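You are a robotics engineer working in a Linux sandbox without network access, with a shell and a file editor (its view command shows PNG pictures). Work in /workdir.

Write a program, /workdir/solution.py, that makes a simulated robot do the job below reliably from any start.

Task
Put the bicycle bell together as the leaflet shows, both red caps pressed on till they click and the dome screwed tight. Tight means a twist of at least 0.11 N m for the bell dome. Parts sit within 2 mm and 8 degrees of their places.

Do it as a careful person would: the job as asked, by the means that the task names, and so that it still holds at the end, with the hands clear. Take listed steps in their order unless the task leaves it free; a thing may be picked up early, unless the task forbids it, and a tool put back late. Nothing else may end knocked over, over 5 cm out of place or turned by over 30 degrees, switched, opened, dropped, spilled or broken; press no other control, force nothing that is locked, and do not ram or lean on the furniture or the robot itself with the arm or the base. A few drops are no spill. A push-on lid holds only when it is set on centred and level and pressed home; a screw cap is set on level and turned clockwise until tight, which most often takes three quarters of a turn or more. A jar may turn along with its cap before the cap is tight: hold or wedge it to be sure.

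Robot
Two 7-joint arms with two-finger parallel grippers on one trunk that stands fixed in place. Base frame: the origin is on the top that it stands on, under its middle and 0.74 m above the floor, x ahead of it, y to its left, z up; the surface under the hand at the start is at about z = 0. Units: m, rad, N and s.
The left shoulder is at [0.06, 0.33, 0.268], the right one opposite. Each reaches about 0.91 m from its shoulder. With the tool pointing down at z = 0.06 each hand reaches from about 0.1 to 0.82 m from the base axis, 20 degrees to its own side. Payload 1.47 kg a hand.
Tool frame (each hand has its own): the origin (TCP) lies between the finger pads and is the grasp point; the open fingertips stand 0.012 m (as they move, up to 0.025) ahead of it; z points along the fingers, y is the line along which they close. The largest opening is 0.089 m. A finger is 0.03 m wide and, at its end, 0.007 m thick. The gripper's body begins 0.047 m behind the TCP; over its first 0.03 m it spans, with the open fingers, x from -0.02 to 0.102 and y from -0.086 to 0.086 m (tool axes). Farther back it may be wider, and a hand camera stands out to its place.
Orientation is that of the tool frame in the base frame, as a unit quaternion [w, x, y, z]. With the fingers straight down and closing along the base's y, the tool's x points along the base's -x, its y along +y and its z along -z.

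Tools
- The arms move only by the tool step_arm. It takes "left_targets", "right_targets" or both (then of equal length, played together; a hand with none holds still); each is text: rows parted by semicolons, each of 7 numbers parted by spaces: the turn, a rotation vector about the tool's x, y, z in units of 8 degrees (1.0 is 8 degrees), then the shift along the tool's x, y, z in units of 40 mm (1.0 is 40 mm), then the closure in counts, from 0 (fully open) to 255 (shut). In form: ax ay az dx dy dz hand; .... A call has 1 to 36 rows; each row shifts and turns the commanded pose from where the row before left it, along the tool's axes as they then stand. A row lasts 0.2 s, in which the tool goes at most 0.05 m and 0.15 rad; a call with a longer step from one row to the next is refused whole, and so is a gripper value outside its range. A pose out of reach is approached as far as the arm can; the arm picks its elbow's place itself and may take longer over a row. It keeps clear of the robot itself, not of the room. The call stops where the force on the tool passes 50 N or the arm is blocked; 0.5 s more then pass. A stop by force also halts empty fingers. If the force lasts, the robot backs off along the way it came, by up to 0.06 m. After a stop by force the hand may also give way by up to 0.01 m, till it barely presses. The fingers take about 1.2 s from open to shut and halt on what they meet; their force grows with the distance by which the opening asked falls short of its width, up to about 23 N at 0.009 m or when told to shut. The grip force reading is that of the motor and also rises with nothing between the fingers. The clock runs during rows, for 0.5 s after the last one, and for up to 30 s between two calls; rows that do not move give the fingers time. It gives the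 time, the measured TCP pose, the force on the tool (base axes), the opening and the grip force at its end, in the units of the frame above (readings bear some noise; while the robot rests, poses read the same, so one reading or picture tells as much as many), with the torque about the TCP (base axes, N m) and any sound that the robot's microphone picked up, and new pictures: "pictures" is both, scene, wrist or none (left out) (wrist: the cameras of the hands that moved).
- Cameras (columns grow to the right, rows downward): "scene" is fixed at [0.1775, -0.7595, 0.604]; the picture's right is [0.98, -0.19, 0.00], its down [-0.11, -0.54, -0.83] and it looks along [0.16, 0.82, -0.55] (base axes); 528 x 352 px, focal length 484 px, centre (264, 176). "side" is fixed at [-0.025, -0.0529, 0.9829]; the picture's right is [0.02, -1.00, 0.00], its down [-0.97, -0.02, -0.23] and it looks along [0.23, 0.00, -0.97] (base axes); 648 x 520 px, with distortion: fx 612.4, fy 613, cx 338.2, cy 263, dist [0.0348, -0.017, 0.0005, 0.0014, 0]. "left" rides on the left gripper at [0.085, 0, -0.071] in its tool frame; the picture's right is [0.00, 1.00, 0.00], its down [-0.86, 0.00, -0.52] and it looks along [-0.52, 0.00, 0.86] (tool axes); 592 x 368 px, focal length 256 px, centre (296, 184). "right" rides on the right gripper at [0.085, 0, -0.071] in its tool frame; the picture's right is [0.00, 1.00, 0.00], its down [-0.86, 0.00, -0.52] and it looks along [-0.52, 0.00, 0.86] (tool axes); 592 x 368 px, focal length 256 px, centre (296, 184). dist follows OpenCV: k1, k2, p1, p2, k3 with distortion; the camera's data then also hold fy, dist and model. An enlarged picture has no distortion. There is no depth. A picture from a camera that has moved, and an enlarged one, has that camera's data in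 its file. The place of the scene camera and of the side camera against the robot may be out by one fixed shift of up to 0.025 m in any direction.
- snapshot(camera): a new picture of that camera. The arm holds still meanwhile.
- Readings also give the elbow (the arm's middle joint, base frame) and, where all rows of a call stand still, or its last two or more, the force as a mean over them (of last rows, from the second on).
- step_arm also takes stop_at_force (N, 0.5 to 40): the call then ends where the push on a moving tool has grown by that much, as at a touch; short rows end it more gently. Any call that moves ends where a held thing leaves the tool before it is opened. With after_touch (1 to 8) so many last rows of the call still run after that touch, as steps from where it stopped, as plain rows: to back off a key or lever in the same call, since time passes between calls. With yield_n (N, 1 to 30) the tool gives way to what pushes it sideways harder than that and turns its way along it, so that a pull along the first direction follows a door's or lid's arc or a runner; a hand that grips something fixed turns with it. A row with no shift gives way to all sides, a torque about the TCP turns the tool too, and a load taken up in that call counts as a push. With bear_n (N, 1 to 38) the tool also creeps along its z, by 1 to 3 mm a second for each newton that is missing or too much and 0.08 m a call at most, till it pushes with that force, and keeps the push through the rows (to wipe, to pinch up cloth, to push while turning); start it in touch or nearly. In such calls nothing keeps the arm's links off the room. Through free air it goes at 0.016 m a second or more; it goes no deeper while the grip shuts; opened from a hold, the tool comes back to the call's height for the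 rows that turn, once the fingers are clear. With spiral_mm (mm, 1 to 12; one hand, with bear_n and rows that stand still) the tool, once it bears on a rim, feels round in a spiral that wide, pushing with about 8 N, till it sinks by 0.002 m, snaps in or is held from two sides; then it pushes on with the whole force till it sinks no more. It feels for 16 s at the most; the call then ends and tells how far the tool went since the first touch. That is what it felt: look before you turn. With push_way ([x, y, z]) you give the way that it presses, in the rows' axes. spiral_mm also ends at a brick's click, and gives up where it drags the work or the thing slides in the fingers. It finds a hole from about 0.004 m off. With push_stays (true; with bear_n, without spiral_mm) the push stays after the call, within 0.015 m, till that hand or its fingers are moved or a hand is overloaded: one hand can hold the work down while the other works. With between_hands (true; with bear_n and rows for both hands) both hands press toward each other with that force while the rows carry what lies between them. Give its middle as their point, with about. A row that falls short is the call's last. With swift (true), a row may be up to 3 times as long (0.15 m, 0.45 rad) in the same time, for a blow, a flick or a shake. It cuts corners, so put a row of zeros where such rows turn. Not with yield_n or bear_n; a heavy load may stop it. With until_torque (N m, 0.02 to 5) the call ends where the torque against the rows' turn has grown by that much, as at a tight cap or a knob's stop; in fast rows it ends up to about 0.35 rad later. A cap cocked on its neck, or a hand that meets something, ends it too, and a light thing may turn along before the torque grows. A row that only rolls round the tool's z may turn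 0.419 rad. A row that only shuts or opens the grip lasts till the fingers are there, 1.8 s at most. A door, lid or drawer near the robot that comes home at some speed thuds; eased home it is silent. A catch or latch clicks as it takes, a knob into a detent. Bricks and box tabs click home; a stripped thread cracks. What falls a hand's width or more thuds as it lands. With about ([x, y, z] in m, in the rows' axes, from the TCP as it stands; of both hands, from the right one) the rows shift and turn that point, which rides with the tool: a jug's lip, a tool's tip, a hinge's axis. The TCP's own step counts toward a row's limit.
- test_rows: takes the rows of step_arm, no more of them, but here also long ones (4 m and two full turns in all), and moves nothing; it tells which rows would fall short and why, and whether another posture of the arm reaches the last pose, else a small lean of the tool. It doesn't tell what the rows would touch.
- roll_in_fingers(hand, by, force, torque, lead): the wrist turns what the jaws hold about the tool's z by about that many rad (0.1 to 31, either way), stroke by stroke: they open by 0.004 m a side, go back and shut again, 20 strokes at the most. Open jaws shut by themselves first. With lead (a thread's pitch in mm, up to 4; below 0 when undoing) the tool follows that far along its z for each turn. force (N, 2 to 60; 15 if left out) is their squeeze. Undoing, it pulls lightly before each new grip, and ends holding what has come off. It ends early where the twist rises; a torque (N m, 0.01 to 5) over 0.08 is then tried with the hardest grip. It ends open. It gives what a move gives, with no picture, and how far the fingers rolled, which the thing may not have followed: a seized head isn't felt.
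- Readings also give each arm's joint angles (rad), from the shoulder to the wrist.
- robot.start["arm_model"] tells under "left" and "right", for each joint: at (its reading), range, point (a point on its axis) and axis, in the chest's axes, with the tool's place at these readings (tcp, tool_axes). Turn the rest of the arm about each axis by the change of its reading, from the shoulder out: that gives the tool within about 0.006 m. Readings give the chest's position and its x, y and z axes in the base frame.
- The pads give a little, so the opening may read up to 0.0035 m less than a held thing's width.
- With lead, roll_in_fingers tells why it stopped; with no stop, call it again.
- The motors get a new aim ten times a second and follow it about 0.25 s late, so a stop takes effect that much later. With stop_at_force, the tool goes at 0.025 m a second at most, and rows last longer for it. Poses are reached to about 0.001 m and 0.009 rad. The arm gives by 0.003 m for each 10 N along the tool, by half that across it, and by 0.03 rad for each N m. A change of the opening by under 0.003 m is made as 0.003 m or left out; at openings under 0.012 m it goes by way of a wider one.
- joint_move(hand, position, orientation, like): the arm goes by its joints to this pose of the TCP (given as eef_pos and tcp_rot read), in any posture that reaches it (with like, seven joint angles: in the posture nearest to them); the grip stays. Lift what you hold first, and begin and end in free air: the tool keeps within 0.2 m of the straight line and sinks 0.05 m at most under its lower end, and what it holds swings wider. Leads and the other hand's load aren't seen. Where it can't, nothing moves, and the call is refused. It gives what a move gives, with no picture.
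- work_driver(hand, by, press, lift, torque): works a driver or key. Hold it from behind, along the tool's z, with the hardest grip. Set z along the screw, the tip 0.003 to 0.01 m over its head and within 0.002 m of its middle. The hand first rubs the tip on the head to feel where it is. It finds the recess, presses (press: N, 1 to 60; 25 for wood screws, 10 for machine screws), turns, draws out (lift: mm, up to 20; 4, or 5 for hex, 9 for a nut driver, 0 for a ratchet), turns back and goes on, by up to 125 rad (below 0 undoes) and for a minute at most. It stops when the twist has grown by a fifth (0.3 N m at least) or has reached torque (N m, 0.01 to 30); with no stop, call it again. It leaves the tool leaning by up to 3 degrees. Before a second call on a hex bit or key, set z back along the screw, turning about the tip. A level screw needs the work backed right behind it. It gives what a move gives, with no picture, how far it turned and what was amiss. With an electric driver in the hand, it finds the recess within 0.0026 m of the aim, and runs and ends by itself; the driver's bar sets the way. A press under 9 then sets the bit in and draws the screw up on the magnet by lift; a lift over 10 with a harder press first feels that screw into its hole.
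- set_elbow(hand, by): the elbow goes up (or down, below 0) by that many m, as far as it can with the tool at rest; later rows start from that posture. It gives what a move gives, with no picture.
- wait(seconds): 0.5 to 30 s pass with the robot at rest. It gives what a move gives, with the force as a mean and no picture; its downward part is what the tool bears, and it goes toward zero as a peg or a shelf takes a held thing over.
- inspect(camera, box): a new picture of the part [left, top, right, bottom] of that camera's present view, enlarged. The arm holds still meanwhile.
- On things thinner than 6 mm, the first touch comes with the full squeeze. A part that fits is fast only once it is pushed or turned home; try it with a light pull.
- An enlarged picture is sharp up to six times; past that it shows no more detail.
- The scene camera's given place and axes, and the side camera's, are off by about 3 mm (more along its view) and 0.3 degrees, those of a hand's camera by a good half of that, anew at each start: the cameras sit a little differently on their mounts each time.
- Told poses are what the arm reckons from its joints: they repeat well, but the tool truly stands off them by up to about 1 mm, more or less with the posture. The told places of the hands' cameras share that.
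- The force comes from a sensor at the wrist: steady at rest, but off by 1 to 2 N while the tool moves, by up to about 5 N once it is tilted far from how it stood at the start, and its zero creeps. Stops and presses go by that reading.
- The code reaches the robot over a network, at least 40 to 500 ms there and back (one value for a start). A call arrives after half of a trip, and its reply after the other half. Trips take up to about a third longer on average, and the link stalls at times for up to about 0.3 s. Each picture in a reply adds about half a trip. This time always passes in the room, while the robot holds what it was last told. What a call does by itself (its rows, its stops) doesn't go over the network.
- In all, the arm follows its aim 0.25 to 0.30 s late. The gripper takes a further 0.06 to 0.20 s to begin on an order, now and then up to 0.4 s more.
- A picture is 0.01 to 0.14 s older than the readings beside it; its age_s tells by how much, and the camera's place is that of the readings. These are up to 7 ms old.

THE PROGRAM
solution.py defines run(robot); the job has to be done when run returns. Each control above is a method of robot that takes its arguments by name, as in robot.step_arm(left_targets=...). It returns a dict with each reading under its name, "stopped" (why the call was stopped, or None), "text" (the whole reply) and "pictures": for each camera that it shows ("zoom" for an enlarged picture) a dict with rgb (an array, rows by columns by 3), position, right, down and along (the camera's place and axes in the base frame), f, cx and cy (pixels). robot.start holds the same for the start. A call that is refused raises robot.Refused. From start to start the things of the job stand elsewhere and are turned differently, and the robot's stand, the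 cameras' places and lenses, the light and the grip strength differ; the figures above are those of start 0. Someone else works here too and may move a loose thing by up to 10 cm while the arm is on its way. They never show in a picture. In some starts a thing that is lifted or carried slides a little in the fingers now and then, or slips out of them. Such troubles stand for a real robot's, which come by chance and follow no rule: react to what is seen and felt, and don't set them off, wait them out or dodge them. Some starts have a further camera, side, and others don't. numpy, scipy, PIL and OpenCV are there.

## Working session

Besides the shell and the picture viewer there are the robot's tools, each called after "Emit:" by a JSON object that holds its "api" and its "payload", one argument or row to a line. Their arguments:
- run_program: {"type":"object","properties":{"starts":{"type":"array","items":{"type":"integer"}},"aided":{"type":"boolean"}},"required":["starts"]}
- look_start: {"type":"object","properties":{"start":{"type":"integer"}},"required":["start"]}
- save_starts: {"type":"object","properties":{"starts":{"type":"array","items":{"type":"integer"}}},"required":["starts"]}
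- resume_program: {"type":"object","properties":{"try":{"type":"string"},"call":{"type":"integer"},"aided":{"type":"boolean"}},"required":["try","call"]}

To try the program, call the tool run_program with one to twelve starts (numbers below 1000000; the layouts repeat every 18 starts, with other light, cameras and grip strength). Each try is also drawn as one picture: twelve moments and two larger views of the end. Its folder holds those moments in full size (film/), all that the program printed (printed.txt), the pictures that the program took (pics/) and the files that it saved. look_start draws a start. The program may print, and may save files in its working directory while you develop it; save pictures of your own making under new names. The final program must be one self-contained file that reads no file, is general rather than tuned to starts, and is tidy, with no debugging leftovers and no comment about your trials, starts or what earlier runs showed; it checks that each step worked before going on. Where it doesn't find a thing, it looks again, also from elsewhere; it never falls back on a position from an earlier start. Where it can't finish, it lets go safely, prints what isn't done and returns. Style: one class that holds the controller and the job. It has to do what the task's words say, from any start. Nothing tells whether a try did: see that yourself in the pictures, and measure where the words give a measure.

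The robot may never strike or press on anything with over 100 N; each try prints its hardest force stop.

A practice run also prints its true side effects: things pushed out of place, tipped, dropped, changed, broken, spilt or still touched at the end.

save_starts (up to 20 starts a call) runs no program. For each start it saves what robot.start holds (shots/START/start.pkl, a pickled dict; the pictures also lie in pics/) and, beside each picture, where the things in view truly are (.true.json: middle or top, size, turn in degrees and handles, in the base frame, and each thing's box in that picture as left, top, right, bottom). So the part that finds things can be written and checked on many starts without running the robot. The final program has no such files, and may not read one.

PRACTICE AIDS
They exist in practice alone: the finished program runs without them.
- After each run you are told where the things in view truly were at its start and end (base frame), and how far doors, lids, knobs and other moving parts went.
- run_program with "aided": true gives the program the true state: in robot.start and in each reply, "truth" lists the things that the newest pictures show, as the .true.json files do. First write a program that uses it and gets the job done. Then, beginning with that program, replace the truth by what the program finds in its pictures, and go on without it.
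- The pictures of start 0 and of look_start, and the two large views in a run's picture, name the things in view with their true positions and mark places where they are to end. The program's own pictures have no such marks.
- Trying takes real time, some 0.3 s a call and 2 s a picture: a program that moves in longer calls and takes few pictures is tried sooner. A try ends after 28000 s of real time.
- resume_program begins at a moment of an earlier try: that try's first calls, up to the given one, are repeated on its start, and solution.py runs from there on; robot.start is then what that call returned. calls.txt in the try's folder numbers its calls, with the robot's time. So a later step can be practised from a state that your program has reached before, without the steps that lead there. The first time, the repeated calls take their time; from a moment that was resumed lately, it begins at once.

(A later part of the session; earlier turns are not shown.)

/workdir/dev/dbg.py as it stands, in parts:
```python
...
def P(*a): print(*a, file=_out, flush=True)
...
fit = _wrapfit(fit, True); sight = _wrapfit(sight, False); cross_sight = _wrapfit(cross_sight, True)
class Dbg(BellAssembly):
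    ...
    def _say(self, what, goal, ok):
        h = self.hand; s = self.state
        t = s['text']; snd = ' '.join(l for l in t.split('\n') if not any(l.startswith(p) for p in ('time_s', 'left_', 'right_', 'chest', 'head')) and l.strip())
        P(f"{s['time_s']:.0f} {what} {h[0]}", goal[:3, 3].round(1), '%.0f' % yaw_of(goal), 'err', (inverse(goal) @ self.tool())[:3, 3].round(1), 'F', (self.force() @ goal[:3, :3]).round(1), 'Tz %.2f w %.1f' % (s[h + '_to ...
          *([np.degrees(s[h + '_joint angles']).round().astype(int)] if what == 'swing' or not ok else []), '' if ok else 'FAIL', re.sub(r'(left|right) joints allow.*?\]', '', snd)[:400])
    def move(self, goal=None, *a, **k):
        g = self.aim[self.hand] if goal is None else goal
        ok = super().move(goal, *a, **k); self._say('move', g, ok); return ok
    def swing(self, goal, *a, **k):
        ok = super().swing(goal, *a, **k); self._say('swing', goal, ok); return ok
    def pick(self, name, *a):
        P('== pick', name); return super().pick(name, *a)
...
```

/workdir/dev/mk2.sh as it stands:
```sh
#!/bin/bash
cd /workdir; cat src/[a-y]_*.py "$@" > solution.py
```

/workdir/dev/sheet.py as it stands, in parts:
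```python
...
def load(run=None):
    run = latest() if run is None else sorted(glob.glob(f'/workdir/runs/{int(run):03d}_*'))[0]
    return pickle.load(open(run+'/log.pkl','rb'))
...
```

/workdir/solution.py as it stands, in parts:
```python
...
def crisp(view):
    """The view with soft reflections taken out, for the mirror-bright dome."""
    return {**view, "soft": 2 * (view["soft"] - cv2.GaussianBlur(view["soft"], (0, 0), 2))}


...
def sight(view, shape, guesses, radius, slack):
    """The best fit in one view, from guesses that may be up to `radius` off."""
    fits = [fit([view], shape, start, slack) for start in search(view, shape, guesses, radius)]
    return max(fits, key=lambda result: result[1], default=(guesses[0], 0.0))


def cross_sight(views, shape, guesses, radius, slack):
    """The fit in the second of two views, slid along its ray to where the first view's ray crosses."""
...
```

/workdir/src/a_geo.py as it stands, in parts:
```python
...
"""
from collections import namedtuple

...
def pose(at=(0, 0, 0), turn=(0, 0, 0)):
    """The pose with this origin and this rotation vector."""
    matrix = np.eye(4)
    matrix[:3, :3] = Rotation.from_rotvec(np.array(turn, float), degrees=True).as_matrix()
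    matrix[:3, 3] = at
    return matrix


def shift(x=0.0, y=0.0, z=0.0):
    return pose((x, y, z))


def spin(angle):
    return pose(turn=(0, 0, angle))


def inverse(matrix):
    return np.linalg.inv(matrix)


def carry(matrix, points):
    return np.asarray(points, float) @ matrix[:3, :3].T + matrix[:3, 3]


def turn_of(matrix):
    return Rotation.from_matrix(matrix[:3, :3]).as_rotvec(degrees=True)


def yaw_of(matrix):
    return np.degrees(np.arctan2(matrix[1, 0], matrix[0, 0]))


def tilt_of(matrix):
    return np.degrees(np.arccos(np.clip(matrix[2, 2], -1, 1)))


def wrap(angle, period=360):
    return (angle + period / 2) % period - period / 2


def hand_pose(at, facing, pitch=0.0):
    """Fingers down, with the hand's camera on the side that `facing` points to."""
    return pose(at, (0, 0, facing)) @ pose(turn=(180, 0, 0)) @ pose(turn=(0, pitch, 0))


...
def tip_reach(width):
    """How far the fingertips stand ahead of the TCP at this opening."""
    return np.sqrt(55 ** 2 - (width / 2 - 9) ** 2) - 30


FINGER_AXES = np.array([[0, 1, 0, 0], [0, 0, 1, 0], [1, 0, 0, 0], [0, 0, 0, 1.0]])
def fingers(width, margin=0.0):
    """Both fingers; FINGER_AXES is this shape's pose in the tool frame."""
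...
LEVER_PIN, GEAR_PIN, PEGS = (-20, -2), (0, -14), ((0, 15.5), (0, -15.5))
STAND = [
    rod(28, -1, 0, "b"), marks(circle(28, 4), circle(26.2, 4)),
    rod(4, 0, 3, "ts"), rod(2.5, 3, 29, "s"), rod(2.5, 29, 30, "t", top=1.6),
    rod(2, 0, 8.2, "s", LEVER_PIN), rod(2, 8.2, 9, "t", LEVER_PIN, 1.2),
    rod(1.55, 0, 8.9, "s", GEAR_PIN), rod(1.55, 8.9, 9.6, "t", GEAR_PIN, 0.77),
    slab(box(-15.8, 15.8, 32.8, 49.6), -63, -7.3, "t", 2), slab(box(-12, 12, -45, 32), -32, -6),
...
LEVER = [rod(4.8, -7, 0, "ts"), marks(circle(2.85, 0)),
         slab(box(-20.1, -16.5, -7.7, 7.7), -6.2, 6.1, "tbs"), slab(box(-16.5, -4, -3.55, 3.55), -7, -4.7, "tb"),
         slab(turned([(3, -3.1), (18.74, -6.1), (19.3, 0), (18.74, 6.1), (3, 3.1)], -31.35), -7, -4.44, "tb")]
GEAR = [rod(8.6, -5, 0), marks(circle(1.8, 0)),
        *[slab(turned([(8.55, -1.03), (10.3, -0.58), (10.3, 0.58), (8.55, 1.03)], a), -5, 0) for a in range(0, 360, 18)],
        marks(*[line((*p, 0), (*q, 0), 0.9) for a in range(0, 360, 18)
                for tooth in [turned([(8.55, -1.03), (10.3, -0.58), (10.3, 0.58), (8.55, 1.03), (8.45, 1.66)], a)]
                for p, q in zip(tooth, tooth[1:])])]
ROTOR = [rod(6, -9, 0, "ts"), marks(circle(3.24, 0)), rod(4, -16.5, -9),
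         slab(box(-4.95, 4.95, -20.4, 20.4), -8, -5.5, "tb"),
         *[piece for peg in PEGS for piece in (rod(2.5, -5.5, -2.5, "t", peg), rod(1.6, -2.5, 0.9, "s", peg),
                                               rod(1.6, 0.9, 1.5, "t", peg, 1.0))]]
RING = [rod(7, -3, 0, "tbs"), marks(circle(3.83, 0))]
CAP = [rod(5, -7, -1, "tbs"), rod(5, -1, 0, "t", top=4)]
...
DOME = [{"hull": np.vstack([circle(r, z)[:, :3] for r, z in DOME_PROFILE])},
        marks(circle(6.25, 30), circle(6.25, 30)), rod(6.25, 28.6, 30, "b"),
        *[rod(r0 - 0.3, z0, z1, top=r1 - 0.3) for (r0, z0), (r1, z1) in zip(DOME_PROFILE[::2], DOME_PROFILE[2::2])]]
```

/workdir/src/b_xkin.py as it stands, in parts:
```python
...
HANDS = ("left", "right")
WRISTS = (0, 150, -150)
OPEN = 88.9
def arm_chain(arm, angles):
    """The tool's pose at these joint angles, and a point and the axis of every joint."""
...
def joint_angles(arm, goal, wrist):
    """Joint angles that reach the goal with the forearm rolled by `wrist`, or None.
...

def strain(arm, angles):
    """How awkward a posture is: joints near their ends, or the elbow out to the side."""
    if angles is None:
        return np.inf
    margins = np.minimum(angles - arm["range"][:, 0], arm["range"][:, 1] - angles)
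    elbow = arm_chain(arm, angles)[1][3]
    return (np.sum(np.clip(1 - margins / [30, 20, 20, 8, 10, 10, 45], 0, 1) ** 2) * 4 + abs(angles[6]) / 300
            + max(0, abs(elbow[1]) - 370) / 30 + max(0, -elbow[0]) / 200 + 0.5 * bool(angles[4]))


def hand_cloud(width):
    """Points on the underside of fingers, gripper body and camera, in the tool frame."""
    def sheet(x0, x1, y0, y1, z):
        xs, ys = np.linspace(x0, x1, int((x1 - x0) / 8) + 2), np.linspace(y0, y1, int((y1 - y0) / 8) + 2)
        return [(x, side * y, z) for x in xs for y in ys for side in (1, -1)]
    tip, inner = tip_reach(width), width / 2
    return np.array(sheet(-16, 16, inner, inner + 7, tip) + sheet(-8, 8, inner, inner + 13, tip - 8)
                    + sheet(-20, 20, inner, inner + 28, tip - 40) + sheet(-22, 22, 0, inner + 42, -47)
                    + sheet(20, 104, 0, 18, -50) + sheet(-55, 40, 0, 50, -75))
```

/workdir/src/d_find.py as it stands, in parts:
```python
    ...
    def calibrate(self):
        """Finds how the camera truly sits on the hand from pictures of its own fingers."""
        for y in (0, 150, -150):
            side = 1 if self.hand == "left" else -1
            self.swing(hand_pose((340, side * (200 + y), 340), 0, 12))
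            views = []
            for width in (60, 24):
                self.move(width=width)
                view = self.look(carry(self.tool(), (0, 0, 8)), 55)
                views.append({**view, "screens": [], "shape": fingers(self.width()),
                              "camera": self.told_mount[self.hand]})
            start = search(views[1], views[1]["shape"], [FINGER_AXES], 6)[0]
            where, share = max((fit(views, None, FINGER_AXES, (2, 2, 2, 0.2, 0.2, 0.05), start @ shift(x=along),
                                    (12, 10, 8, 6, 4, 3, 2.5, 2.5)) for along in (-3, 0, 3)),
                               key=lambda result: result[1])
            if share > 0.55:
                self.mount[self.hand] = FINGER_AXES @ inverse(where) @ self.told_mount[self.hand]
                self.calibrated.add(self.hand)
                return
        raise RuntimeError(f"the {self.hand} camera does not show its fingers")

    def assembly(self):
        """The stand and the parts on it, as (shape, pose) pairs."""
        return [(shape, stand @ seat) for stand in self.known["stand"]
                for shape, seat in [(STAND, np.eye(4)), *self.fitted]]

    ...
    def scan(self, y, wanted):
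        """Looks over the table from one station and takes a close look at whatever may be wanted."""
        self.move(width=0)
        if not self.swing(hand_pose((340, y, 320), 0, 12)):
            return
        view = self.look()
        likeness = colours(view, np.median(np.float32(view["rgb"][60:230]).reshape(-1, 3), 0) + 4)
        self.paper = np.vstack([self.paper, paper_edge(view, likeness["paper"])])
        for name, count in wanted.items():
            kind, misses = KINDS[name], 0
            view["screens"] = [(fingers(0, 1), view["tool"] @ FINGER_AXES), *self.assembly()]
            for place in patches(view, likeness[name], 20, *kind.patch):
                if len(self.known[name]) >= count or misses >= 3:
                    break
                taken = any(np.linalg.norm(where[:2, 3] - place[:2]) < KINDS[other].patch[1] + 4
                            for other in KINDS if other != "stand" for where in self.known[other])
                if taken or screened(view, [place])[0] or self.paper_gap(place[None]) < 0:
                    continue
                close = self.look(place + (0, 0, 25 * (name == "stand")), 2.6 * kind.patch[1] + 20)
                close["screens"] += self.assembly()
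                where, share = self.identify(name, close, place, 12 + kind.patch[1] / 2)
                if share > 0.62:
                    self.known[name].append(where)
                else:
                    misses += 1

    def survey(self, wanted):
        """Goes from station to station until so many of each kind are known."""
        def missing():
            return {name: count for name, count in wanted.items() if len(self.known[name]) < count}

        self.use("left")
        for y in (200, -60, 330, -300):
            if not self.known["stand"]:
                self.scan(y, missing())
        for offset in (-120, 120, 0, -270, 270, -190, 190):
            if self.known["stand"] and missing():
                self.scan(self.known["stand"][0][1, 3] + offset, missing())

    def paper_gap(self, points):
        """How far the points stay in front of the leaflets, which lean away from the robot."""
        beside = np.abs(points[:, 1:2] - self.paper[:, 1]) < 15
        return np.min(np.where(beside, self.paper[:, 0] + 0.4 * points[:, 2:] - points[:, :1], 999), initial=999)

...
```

View /workdir/v/a.png

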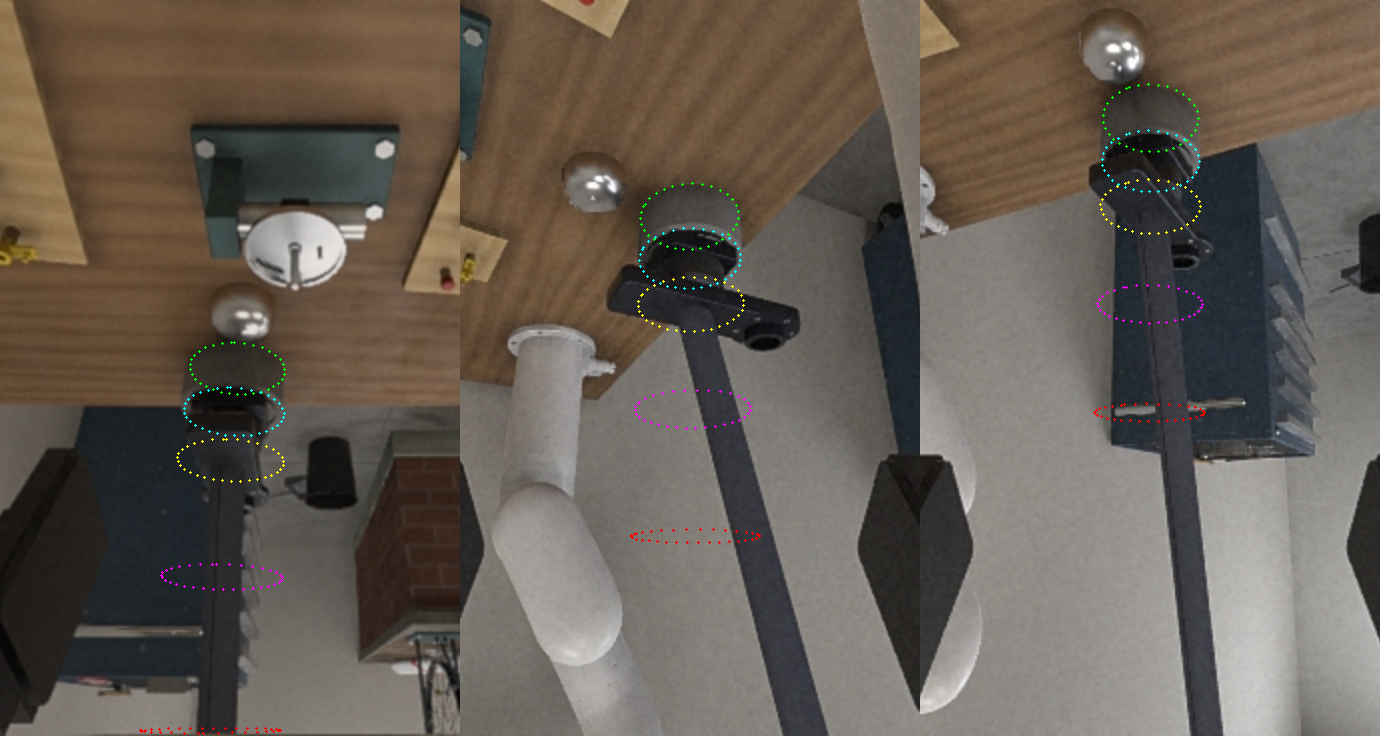

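```bash
cd /workdir; cp -r src src_v1; python3 - <<'E'
p='src/b_xkin.py';s=open(p).read()
i=s.index('def strain(');j=s.index('def hand_cloud')
s=s[:i]+'''def strain(arm, angles):
    """How awkward a posture is for its joints."""
    margins = np.minimum(angles - arm["range"][:, 0], arm["range"][:, 1] - angles)
    nearness = np.clip(1 - margins / [30, 20, 20, 8, 10, 10, 45], 0, 1)
    return 4 * np.sum(nearness ** 2) + abs(angles[6]) / 300 + 0.5 * bool(angles[4])


'''+s[j:]
open(p,'w').write(s)
E
cat > src/c_arm.py <<'E'
# ---------------------------------------------------------------------------------- the job
TRAVEL, ROLL_HEIGHT = 190, 270
# Things to keep clear of, as upright cylinders: x, y, radius, top.
TRUNK_POSTS = [(0, 0, 48, 55), (48, 0, 25, 112), (-10, 0, 22, 900)]
STAND_POSTS = [(0, 0, 30, 32), (-38, 0, 9, 14), (0, 41, 19, -6), (0, -33, 16, -6),
               *[(0, y, 34, -62) for y in (-33, 0, 33)], *[(x, y, 12, -56) for x in (-23, 23) for y in (-53, 53)]]

# rest: height of the origin on its board or the table; patch: radii of its colour patch;
# period: its turn of symmetry; width, opening: jaws on it and round it; tips: where the
# fingertips hold it, above its origin; entry: how far it slides down its pin.
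Kind = namedtuple("Kind", "shape rest patch period width opening tips entry")
KINDS = {"stand": Kind(STAND, 72, (40, 72), 360, 0, 0, 0, 0),
         "lever": Kind(LEVER, 27, (15, 25), 360, 4, 16, 0.8, 9),
         "gear": Kind(GEAR, 29.5, (8, 14), 18, 18.4, 28, -4, 9.6),
         "rotor": Kind(ROTOR, 36.5, (12, 23), 180, 12, 21, -7.5, 27),
         "ring": Kind(RING, 25, (7, 11), 0, 14, 22, -4.5, 7),
         "cap": Kind(CAP, 27, (5, 10), 0, 10, 18, -5, 4),
         "dome": Kind(DOME, 0, (21, 33), 0, 57, 68, 3, 24)}

# The leaflet's steps, each with the part's seat on the stand; the dome's is the start of its thread.
STEPS = [("lever", shift(*LEVER_PIN, 7) @ spin(-10)), ("gear", shift(*GEAR_PIN, 9.5)), ("rotor", shift(z=19.5)),
         *[("ring", shift(*peg, 17)) for peg in PEGS], *[("cap", shift(*peg, 24)) for peg in PEGS],
         ("dome", shift(z=9))]
THREAD, TIGHT = 3.2, 0.2

# grip: the tool's pose in the frame of the part, once that is turned by `turn` about its own axis.
Plan = namedtuple("Plan", "cost hand wrist seat_wrist turn grip")


class Hitch(Exception):
    """A step did not work out."""


class BellAssembly:
    """Controller of both arms and their cameras, and the job itself."""

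    def __init__(self, robot):
        self.robot, self.state = robot, robot.start
        self.hand = "left"
        self.aim = {hand: self.tool(hand) for hand in HANDS}
        self.closure = dict.fromkeys(HANDS, 0)
        self.wrist = dict.fromkeys(HANDS, 0)
        self.arms = {hand: self.read_arm(hand) for hand in HANDS}
        self.told_mount = {hand: inverse(self.tool(hand)) @ self.told_camera(robot.start["pictures"][hand])
                           for hand in HANDS}
        self.mount = dict(self.told_mount)
        self.calibrated = set()
        self.known = {name: [] for name in KINDS}
        self.paper = np.zeros((0, 2))
        self.fitted = []
        self.held = None

    # ------------------------------------------------------------------------------ readings

    def read_arm(self, hand):
        model = self.robot.start["arm_model"][hand]
        axes = np.array(model["axis"])
        turn = Rotation.from_matrix(np.array(model["tool_axes"]).T).as_rotvec(degrees=True)
        return {"at": np.degrees(model["at"]), "range": np.degrees(model["range"]),
                "point": 1000 * np.array(model["point"]), "axis": axes / np.linalg.norm(axes, axis=1)[:, None],
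                "tool": pose(1000 * np.array(model["tcp"]), turn),
                "chest": 1000 * np.array(self.robot.start["chest position"])}

    def tool(self, hand=None):
        w, x, y, z = self.state[f"{hand or self.hand}_tcp_rot"]
        return pose(1000 * np.array(self.state[f"{hand or self.hand}_eef_pos"]),
                    Rotation.from_quat([x, y, z, w]).as_rotvec(degrees=True))

    def width(self):
        return 1000 * self.state[f"{self.hand}_grip_width"]

    def force(self):
        return np.array(self.state[f"{self.hand}_force"])

    def twist(self):
        return self.state[f"{self.hand}_torque"][2]

    def heard(self, *sounds):
        return any(sound in row for row in self.state["text"].splitlines() if "heard" in row for sound in sounds)

    @staticmethod
    def told_camera(picture):
        axes = Rotation.from_matrix(np.array([picture[key] for key in ("right", "down", "along")]).T)
        return pose(1000 * np.array(picture["position"]), axes.as_rotvec(degrees=True))

    def look(self, at=None, size=None):
        """A view through the working hand's camera, enlarged to show `size` mm around `at`."""
        whole = self.robot.start["pictures"][self.hand]
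        if at is None:
            picture = self.robot.snapshot(camera=self.hand)["pictures"][self.hand]
        else:
            frame = np.array(whole["rgb"].shape[1::-1])
            x, y, depth = carry(inverse(self.tool() @ self.mount[self.hand]), at)
            half = frame / 2 * np.clip(size * whole["f"] / depth / frame[1], 1 / 6, 1)
            middle = np.clip([whole["cx"], whole["cy"]] + whole["f"] * np.array([x, y]) / depth, half, frame - half)
            window = [round(v) for v in (*(middle - half), *(middle + half))]
            picture = self.robot.inspect(camera=self.hand, box=window)["pictures"]["zoom"]
        tool = self.told_camera(picture) @ inverse(self.told_mount[self.hand])
        rgb = np.asarray(picture["rgb"])
        return {"rgb": rgb, "soft": cv2.GaussianBlur(np.sqrt(np.float32(rgb) + 4), (0, 0), 1),
                "f": picture["f"], "centre": np.array([picture["cx"], picture["cy"]]),
                "camera": tool @ self.mount[self.hand], "tool": tool,
                "screens": [(fingers(self.width(), 0.3), tool @ FINGER_AXES)]}

    # ------------------------------------------------------------------------------ room to move

    def paper_gap(self, points):
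        """How far the points stay in front of the leaflets, which lean away from the robot."""
        beside = np.abs(points[:, 1:2] - self.paper[:, 1]) < 15
        return np.min(np.where(beside, self.paper[:, 0] + 0.4 * points[:, 2:] - points[:, :1], 999), initial=999)

    def clearance(self, tool, width):
        """The least gap between the hand at this pose and the things on the table."""
        posts = TRUNK_POSTS + [(*self.arms[hand]["point"][0, :2], 62, 330) for hand in HANDS]
        for stand in self.known["stand"]:
            posts += [(*carry(stand, (x, y, 0))[:2], radius, stand[2, 3] + top) for x, y, radius, top in STAND_POSTS]
        for name in set(KINDS) - {"stand"}:
            posts += [(*where[:2, 3], KINDS[name].patch[1] - 3, where[2, 3] + (30 if name == "dome" else 6))
                      for where in self.known[name]]
        posts, points = np.array(posts), carry(tool, hand_cloud(width))
        gaps = np.maximum(np.linalg.norm(points[:, None, :2] - posts[:, :2], axis=2) - posts[:, 2],
                          points[:, 2:] - posts[:, 3])
        return min(gaps.min(), self.paper_gap(points))

    def elbow_room(self, hand, angles):
        """How far the elbow stays within the stretch of the room that is known to be free of walls."""
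        sides = [self.robot.start["pictures"]["scene"]["position"][1] * 700, -410, 410,
                 *[stand[1, 3] + side for stand in self.known["stand"] for side in (-200, 200)]]
        y = arm_chain(self.arms[hand], angles)[1][3, 1]
        return min(y - min(sides), max(sides) - y)

    def effort(self, hand, goal, wrist):
        """How awkward a pose is for a hand: for its joints, its elbow, and for nearness to the shoulders."""
        angles = joint_angles(self.arms[hand], goal, wrist)
        room = -1 if angles is None else self.elbow_room(hand, angles)
        if room < 0:
            return np.inf
        flange_and_camera = carry(goal, [(0, 0, -200), (100, 0, -70)])[:, :2]
        crowding = 0
        for side in HANDS:
            needed = (215, 160) if side != hand else (150 if wrist > 0 else 195, 135)
            distances = np.linalg.norm(flange_and_camera - self.arms[side]["point"][0, :2], axis=1)
            crowding += np.maximum(needed - distances, 0).sum()
        return strain(self.arms[hand], angles) + crowding / 8 + max(0, 50 - room) / 25

    # ------------------------------------------------------------------------------ motion

    def rows(self, goals, pace):
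        """Rows that lead from the commanded pose straight from goal to goal, `pace` mm at a time."""
        rows = []
        for start, goal in zip([self.aim[self.hand], *goals], goals):
            way = inverse(start) @ goal
            turn = turn_of(way)
            count = int(max(1, np.ceil(np.linalg.norm(way[:3, 3]) / pace), np.ceil(np.linalg.norm(turn) / 8)))
            rows += [(*(turn / count / 8), *carry(pose(turn=-turn * k / count), way[:3, 3] / count / 40))
                     for k in range(count)]
        return rows

    def targets(self, rows):
        text = "; ".join(" ".join(f"{v:.5f}" for v in row) + f" {self.closure[self.hand]}" for row in rows)
        return {f"{self.hand}_targets": text}

    def in_reach(self, *goals):
        return "fall short" not in self.robot.test_rows(**self.targets(self.rows(goals, 1000)[:36]))["text"]

    def move(self, *goals, pace=30, width=None, rest=0, **options):
        """Moves the working hand straight through the goals; tells whether it got there unhindered."""
        goals = goals or [self.aim[self.hand]]
        if width is not None:
            self.closure[self.hand] = int(np.clip(round(255 * (1 - width / OPEN)), 0, 255))
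        rows = self.rows(goals, pace) + [(0,) * 6] * rest
        for first in range(0, len(rows), 36):
            self.state = self.robot.step_arm(**self.targets(rows[first:first + 36]), **options)
            if not self.arrive(goals[-1]):
                return False
        return True

    def arrive(self, goal):
        """Whether the last call ran to its end; later rows start from its goal, or else from the hand."""
        arrived = not self.state["stopped"] and "out of reach" not in self.state["text"]
        self.aim[self.hand] = goal if arrived else self.tool()
        return arrived

    def rise(self, height=TRAVEL, ahead=-np.inf):
        """Draws the hand up to at least this height, and at least so far ahead of the trunk."""
        x, _, z = self.aim[self.hand][:3, 3]
        if height > z + 1 or ahead > x + 1:
            self.move(shift(max(0, ahead - x), 0, max(0, height - z)) @ self.aim[self.hand])

    def joint_move(self, goal, wrist):
        """Goes by the joints to a pose in free air; tells whether the arm got there."""
        angles = joint_angles(self.arms[self.hand], goal, wrist)
        if angles is None:
            return False
        now = np.degrees(self.state[f"{self.hand}_joint angles"])
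        room = [self.elbow_room(self.hand, step) for step in np.linspace(now, angles, 6)]
        if min(room) < min(0, room[0]):
            return False
        x, y, z, w = Rotation.from_matrix(goal[:3, :3]).as_quat().tolist()
        try:
            self.state = self.robot.joint_move(hand=self.hand, position=(goal[:3, 3] / 1000).tolist(),
                                               orientation=[w, x, y, z], like=np.radians(angles).tolist())
        except self.robot.Refused:
            return False
        self.wrist[self.hand] = wrist
        return self.arrive(goal)

    def swing(self, goal, wrist=0, afresh=True):
        """Carries the hand through free air to above the goal, or to a roomier pose near that.
        The forearm rolls over only high up."""
        goal = shift(z=max(0, TRAVEL - goal[2, 3])) @ goal
        self.rise(140)
        self.rise(TRAVEL, ahead=170)
        if wrist == self.wrist[self.hand] and self.effort(self.hand, goal, wrist) < 3 and self.joint_move(goal, wrist):
            return True
        self.rise(ROLL_HEIGHT, ahead=250)
        for ahead, above in ((0, 0), (50, 20), (100, 30), (50, 60), (150, 50), (200, 100)):
            gate = shift(ahead, 0, above + max(0, ROLL_HEIGHT - goal[2, 3])) @ goal
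            if self.effort(self.hand, gate, wrist) < 5 and self.joint_move(gate, wrist):
                return True
        return afresh and self.park() and self.swing(goal, wrist, False)

    def park(self):
        """Puts the working hand high on its own side, clear of the work and of the other arm."""
        return self.swing(hand_pose((300, 370 if self.hand == "left" else -370, 520), 0), 0, False)

    def use(self, hand):
        if hand != self.hand:
            if not self.park():
                raise Hitch(f"the {self.hand} hand cannot get out of the way")
            self.hand = hand
        if hand not in self.calibrated:
            self.calibrate()

    def hover(self, goal, wrist, axis, lift, target, size, width=None):
        """Brings the hand to `lift` over the goal along the axis, with a steep view of the target on the
        way and a slanting one there. Returns both views and the way back, or None if there is no way."""
        high = shift(*axis * max(95, 145 - goal[2, 3])) @ goal
        near = shift(*axis * lift) @ goal
        outlooks = []
        for x, y, cost in ((-70, 0, 0), (-30, 60, 0.5), (-30, -60, 0.5), (20, 60, 1), (20, -60, 1), (0, 0, 3)):
            outlook = shift(*(high[:3, :2] @ (x, y))[:2]) @ high
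            if self.clearance(outlook, width or self.width()) > 10:
                outlooks.append((cost + self.effort(self.hand, outlook, wrist), outlook))
        outlooks = [outlook for cost, outlook in sorted(outlooks, key=lambda entry: entry[0]) if cost < np.inf]
        if not (outlooks and self.swing(outlooks[0], wrist)):
            return None
        for outlook in outlooks[:3]:
            way = [outlook, shift(*axis * 60) @ near @ shift(), near]
            if self.in_reach(*way, goal):
                if not self.move(outlook, width=width):
                    return None
                steep = self.look(target, size)
                if not self.move(*way[1:], pace=20, rest=1):
                    return None
                return [steep, self.look(target, size)], way[::-1]
        return None

E
sed -i 's/shift(\*axis \* 60) @ near @ shift()/shift(*axis * 45) @ near/' src/c_arm.py
python3 - <<'E'
p='/workdir/src/d_find.py';s=open(p).read()
s=s[:s.index('    def paper_gap')]
s=s.replace('''            self.swing(hand_pose((340, side * (200 + y), 340), 0, 12))
''','''            self.swing(hand_pose((340, side * (200 + y), 340), 0, 12))
''')
s=s.replace('''        self.move(width=0)
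        if not self.swing(hand_pose((340, y, 320), 0, 12)):
            return
''','''        self.rise(140)
        self.move(width=0)
        self.swing(hand_pose((340, y, 320), 0, 12))
''')
s=s.replace('''        raise RuntimeError(f"the {self.hand} camera''','''        raise Hitch(f"the {self.hand} camera''')
s=s.replace('''        return [(shape, stand @ seat) for stand in self.known["stand"]
                for shape, seat in [(STAND, np.eye(4)), *self.fitted]]''','''        return [(KINDS[name].shape, stand @ seat) for stand in self.known["stand"]
                for name, seat in [("stand", np.eye(4)), *self.fitted]]''')
s=s.replace('''    def survey(self, wanted):
        """Goes from station to station until so many of each kind are known."""
        def missing():
            return {name: count for name, count in wanted.items() if len(self.known[name]) < count}

        self.use("left")
''','''    def survey(self):
        """Goes from station to station until the stand and all parts that are still loose are known."""
        def missing():
            wanted = Counter(["stand", *[name for name, _ in reversed(STEPS[len(self.fitted):])]])
            return {name: count for name, count in wanted.items() if len(self.known[name]) < count}

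        self.use("left")
        self.known.update({name: [] for name, _ in STEPS})
''')
open(p,'w').write(s)
p='/workdir/src/a_geo.py';s=open(p).read()
s=s.replace("from collections import namedtuple","from collections import Counter, namedtuple")
open(p,'w').write(s)
E
cat > src/e_job.py <<'E'
    # ------------------------------------------------------------------------------ picking

    @staticmethod
    def grips(name, seat):
        """Ways to hold a part that leave the fingers room at its seat, each with a cost."""
        kind = KINDS[name]
        inward = -1 if seat[1, 3] > 0 else 1
        for side in (1, -1):
            if name == "dome":
                styles = [(90 * side - 47, offset, pitch) for offset, pitch in ((0, 0), (9, 0), (-9, 0), (9, 15), (-9, -15))]
            else:
                offset = -side * inward * {"gear": 9.5, "ring": 7, "cap": 7}.get(name, 0)
                styles = [(90 * side, offset, pitch) for pitch in (0, -15 * side * inward)[:1 + (name != "lever")]]
            for facing, offset, pitch in styles:
                tips = hand_pose((-18.3 * (name == "lever"), 0, kind.tips), facing, pitch)
                yield (abs(pitch) / 6 + (name == "dome") * abs(offset) / 6,
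                       tips @ shift(offset, 0, -tip_reach(kind.width)))

    def plans(self, name, where, seat):
        """The ways to take a part from `where` to its seat, easiest first."""
        kind, plans = KINDS[name], []
        for awkward, grip in self.grips(name, seat):
            def efforts(hand, goal):
                return [self.effort(hand, goal, wrist) + 0.3 * min(10, self.effort(hand, shift(z=90) @ goal, wrist))
                        for wrist in WRISTS]

            at_seat = {hand: efforts(hand, self.known["stand"][0] @ seat @ grip) for hand in HANDS}
            for turn in range(0, 360, 36 if name == "gear" else kind.period or 24):
                take = where @ spin(turn) @ grip
                gap = min(self.clearance(shift(*where[:3, 2] * lift) @ take, kind.opening) for lift in (0, 40))
                for hand in HANDS:
                    if gap < 1 or min(at_seat[hand]) > 8:
                        continue
                    for wrist, cost in zip(WRISTS, efforts(hand, take)):
                        onward, seat_wrist = min((effort + (other != wrist), other)
                                                 for effort, other in zip(at_seat[hand], WRISTS))
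                        cost += awkward + onward + 0.3 * (hand != self.hand) + max(0, 20 - gap) / 5
                        plans.append(Plan(cost, hand, wrist, seat_wrist, turn, grip))
            if min((plan.cost for plan in plans), default=9) < 0:
                break
        return sorted((plan for plan in plans if plan.cost < 30), key=lambda plan: plan.cost)

    def measure(self, name, views, guess, radius):
        """A part's pose from two views, and how well they show it."""
        free = 4 if name == "dome" else 0.3
        views = [crisp(view) for view in views] if name == "dome" else views
        return cross_sight(views, KINDS[name].shape, [guess], radius,
                           (5, 5, 2, free, free, 10 if KINDS[name].period else 0.1))

    def in_hand(self, name, guess):
        """Where the part sits in the tool frame; it may have slid since it sat at `guess`."""
        kind = KINDS[name]
        if abs(self.width() - kind.width) > 2 + kind.width / 12:
            raise Hitch(f"the {name} is not in the fingers")
        view = self.look(carry(self.tool() @ guess, (0, 0, 15 * (name == "dome"))), 2 * kind.patch[1] + 12)
        view = crisp(view) if name == "dome" else view
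        guess = view["tool"] @ guess
        turns = (0, -6, 6) if name == "gear" else (0,)
        spare = 4 if kind.period else 0.1
        where, share = max((fit([view], kind.shape, guess @ spin(turn), (0.4, 0.4, 0.4, 2, 2, spare)) for turn in turns),
                           key=lambda result: result[1])
        if share < 0.6 or np.linalg.norm((where - guess)[:3, 3]) > 1:
            tilts = [guess @ spin(turn) @ pose(turn=guess[:3, :3].T @ view["tool"][:3, 1] * tilt)
                     for turn in turns for tilt in (0, -8, 8, -16, 16)]
            slid, slid_share = sight(view, kind.shape, tilts, 8, (3, 3, 3, 5, 5, spare))
            if slid_share > share:
                where, share = slid, slid_share
        if share < 0.4:
            raise Hitch(f"the {name} does not show in the fingers")
        return inverse(view["tool"]) @ where

    def approach(self, name, where, seat):
        """Brings an open hand over the part by the easiest plan that the arm can follow."""
        kind, plans = KINDS[name], self.plans(name, where, seat)
        centre = carry(where, (0, 0, 15 * (name == "dome")))
        for _ in range(min(len(plans), 16)):
            plan = min(plans, key=lambda other: other.cost)
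            self.use(plan.hand)
            sights = self.hover(where @ spin(plan.turn) @ plan.grip, plan.wrist, where[:3, 2], 36,
                                centre, 2 * kind.patch[1] + 14, kind.opening)
            if sights:
                return plan, *sights
            plans = [other._replace(cost=other.cost + 0.7 * (other[1:3] == plan[1:3]))
                     for other in plans if other is not plan]
        raise Hitch(f"no hand can get at the {name}")

    def pick(self, name, seat):
        """Takes a part of this kind so that it can go onto the seat; returns the wrist posture for that."""
        kind = KINDS[name]
        if not self.known[name]:
            raise Hitch(f"the {name} is not to be seen")
        guess = self.known[name].pop(0)
        plan, views, way_back = self.approach(name, guess, seat)
        where, share = self.measure(name, views, guess, 8)
        if share < 0.55:
            raise Hitch(f"the {name} is no longer where it was")
        if tilt_of(where) < 5:
            where = shift(*where[:3, 3]) @ spin(yaw_of(where))
        where = where @ spin(plan.turn)
        take = where @ plan.grip
        above = shift(*where[:3, 2] * (32 if name == "dome" else 20)) @ take
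        if not (self.move(above, pace=10) and self.move(take, pace=3, stop_at_force=6)):
            raise Hitch(f"the fingers cannot get round the {name}")
        self.move(width=0)
        held = inverse(self.tool()) @ where
        self.held = (name, held)
        self.move(shift(*where[:3, 2] * 20) @ take, pace=3)
        self.held = (name, self.in_hand(name, held))
        self.move(*way_back[1:], pace=20)
        return plan.seat_wrist

    # ------------------------------------------------------------------------------ placing

    def locate_seat(self, name, seat, views):
        """Measures the stand anew as this hand sees it, and for a peg's seat the rotor's turn as well."""
        screens = [[*view["screens"], (KINDS[name].shape, view["tool"] @ self.held[1])] for view in views]
        stand, share = cross_sight([{**view, "screens": own + self.assembly()[1:]} for view, own in zip(views, screens)],
                                   STAND, self.known["stand"], 5, (3, 3, 3, 0.1, 0.1, 1))
        if share > 0.5:
            self.known["stand"] = [shift(*stand[:3, 3]) @ spin(yaw_of(stand))]
        stand = self.known["stand"][0]
        if name not in ("ring", "cap"):
            return stand @ seat
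        others = [pair for pair in self.assembly() if pair[0] is not ROTOR]
        hub = shift(z=19.5)
        rotor, share = sight({**views[0], "screens": screens[0] + others}, ROTOR,
                             [stand @ hub @ spin(turn) for turn in range(-24, 25, 6)], 1, (0.3, 0.3, 0.3, 1, 1, 5))
        if share < 0.5:
            raise Hitch("the rotor does not show")
        return shift(*rotor[:2, 3], stand[2, 3]) @ spin(yaw_of(rotor)) @ seat

    def hold_for(self, place):
        """The hand's pose that brings the held part to this place."""
        name, held = self.held
        goal = place @ inverse(held)
        if name in ("lever", "rotor"):
            return goal
        squarely = wrap(yaw_of(self.aim[self.hand]) - yaw_of(goal))
        return place @ spin(squarely) @ inverse(held)

    def insert(self, name, goal):
        """Lowers the held part onto its pin, and feels for the pin if it lands on top of it."""
        def short():
            return self.tool()[2, 3] - goal[2, 3]

        if self.move(shift(z=KINDS[name].entry + 3) @ goal, pace=8, stop_at_force=6):
            self.move(shift(z=-0.5) @ goal, pace=1, rest=2, stop_at_force=4)
        if short() > 2.6:
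            self.move(bear_n=8, spiral_mm=3, push_way=(-self.tool()[2, :3]).tolist())
            self.aim[self.hand] = self.tool()
        return short() < 2.6

    def press_cap(self, home):
        """Presses the held cap until it snaps, then turns the rotor square by it."""
        start, snapped = self.tool(), self.heard("snap", "click")
        for _ in range(16):
            if snapped or self.force()[2] > 36:
                break
            drift = (inverse(start) @ self.tool())[1, 3]
            radial = np.cross(start[:3, 1], (0, 0, 1))
            ease = 0.15 * (self.force() @ radial) * radial - 0.7 * drift * start[:3, 1]
            self.move(shift(*ease[:2], -1.5) @ self.aim[self.hand], pace=0.75, rest=2)
            snapped = self.heard("snap", "click")
        self.move(home, pace=1.5, rest=2)
        if not snapped:
            raise Hitch("the cap did not click")

    def screw_dome(self, place):
        """Turns the dome down its thread in quarter turns, with the fingers clear of the lever, until tight."""
        first = yaw_of(place) + 43 + 180 * (abs(wrap(yaw_of(self.tool()) - yaw_of(place))) > 90)
        centre = (self.tool() @ self.held[1])[:3, 3]
        grip = shift(*-centre) @ self.aim[self.hand]

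        def hand_at(turn):
            return shift(*centre) @ spin(-turn) @ grip

        snug = False
        for stroke in range(26):
            if not snug:
                self.move(*[hand_at(turn) for turn in np.linspace(7.5, 90, 12)], until_torque=0.07)
                snug = self.twist() > 0.04
            turn = wrap(yaw_of(grip) - yaw_of(self.aim[self.hand]))
            while snug and turn < 89 and self.twist() < TIGHT:
                turn += 1.5 if self.twist() > 0.14 else 4
                self.move(hand_at(turn), rest=2)
            if self.twist() >= TIGHT:
                return
            snug = self.twist() > 0.04
            self.move(width=KINDS["dome"].opening - 2)
            centre = np.r_[centre[:2], place[2, 3] - min(THREAD, 0.2 * (stroke + 1))]
            grip = hand_pose((0, 0, KINDS["dome"].tips + tip_reach(KINDS["dome"].width)), first)
            self.move(hand_at(0))
            self.move(width=0)
        raise Hitch("the dome does not get tight")

    def check(self, name, place):
        """Looks whether a part that has been let go sits at its place."""
        kind = KINDS[name]
        view = self.look(carry(place, (0, 0, 15 * (name == "dome"))), 2 * kind.patch[1] + 20)
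        view["screens"] += self.assembly()[1:] if name != "dome" else []
        guesses = [place @ spin(turn) for turn in ((0, -6, 6, -12, 12) if kind.period else (0,))]
        where, share = sight(crisp(view) if name == "dome" else view, kind.shape, guesses, 4,
                             (0.5, 0.5, 3, 3, 3, 10 if kind.period else 0.1))
        error = inverse(place) @ where
        P("SEATED", name, error[:3, 3].round(2), turn_of(error).round(1), round(share, 2))

    def place(self, name, seat, wrist):
        """Brings the held part onto its seat, fastens it if it is to be fastened, and lets go."""
        kind, stand = KINDS[name], self.known["stand"][0]
        for wrist in (wrist, *[other for other in WRISTS if other != wrist]):
            sights = self.hover(stand @ seat @ inverse(self.held[1]), wrist, stand[:3, 2], kind.entry + 22,
                                carry(stand, (0, 0, 8)), 70)
            if sights:
                break
        else:
            raise Hitch(f"the hand cannot bring the {name} to the bell")
        self.held = (name, self.in_hand(name, self.held[1]))
        place = self.locate_seat(name, seat, sights[0])
        if not self.insert(name, self.hold_for(place)):
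            raise Hitch(f"the {name} does not go on")
        self.in_hand(name, self.held[1])
        if name == "cap":
            place = self.known["stand"][0] @ seat
            self.press_cap(self.hold_for(place))
        if name == "dome":
            self.screw_dome(place)
            place = shift(z=-THREAD) @ place
        self.move(width=kind.opening)
        self.held = None
        self.move(shift(z=kind.entry + 22) @ self.aim[self.hand], pace=8, rest=1)
        self.check(name, place)
        self.fitted.append((name, seat))

    def run(self):
        for self.hand in ("right", "left"):
            self.rise(400)
            self.park()
        self.survey()
        for name, seat in STEPS:
            for attempt in range(3):
                try:
                    wrist = self.pick(name, seat)
                    break
                except Hitch as hitch:
                    print(hitch)
                    if self.held:
                        self.look()
                        raise
                    self.survey()
            self.place(name, seat, wrist)
        self.park()

E
python3 - <<'E'
p='/workdir/dev/dbg.py';s=open(p).read()
s=s.replace('''    def move(self, goal=None, *a, **k):
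        g = self.aim[self.hand] if goal is None else goal
        ok = super().move(goal, *a, **k); self._say('move', g, ok); return ok
    def swing(self, goal, *a, **k):
        ok = super().swing(goal, *a, **k); self._say('swing', goal, ok); return ok
''','''    def move(self, *goals, **k):
        g = goals[-1] if goals else self.aim[self.hand]
        ok = super().move(*goals, **k); self._say('spiral' if 'spiral_mm' in k else 'move', g, ok); return ok
    def joint_move(self, goal, wrist):
        t = self.state['time_s']; ok = super().joint_move(goal, wrist)
        if t != self.state['time_s']: self._say('swing', goal, ok)
        else: P('   refused', self.hand, goal[:3, 3].round(), round(yaw_of(goal)), wrist)
        return ok
    def in_reach(self, *goals):
        ok = super().in_reach(*goals)
        if not ok: P('   no reach', self.hand, self.wrist[self.hand], goals[-1][:3, 3].round(), round(yaw_of(goals[-1])))
        return ok
    def plans(self, name, *a):
        t = time.process_time(); r = super().plans(name, *a)
        P('   plans', len(r), '%.1fs' % (time.process_time() - t), [(round(p.cost, 1), p.hand[0], p.wrist, p.seat_wrist, p.turn, round(tilt_of(p.grip)) - 180) for p in r[:3]]); return r
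''').replace("round(p.cost, 1)","round(float(p.cost), 1)")
s=s.replace("snd)[:400])","snd).replace('the force on the tool changed by as much as was asked', 'touch').replace(\"; the commanded pose now lies on the row's line, as far along as the tool got\", '')[:500])")
open(p,'w').write(s)
E
dev/mk2.sh dev/dbg.py; python3 -c "import ast;ast.parse(open('/workdir/solution.py').read())"; cat dev/truth.py | head -30; ls shots/0; python3 -c "
import json;d=json.load(open('/workdir/shots/0/pics/000_scene.true.json')) if 0 else 0"; ls shots/0/pics
```

```text
import json,glob,numpy as np
def things(n):
    T={}
    for f in glob.glob(f'/workdir/shots/{n}/pics/*.true.json'):
        for t in json.load(open(f))['things']:
            T[(t['name'],tuple(t['centre']))]=t
    return list(T.values())
pics
start.pkl
000_left.json
000_left.png
000_left.true.json
000_right.json
000_right.png
000_right.true.json
000_scene.json
000_scene.png
000_scene.true.json
000_side.json
000_side.png
000_side.true.json
```

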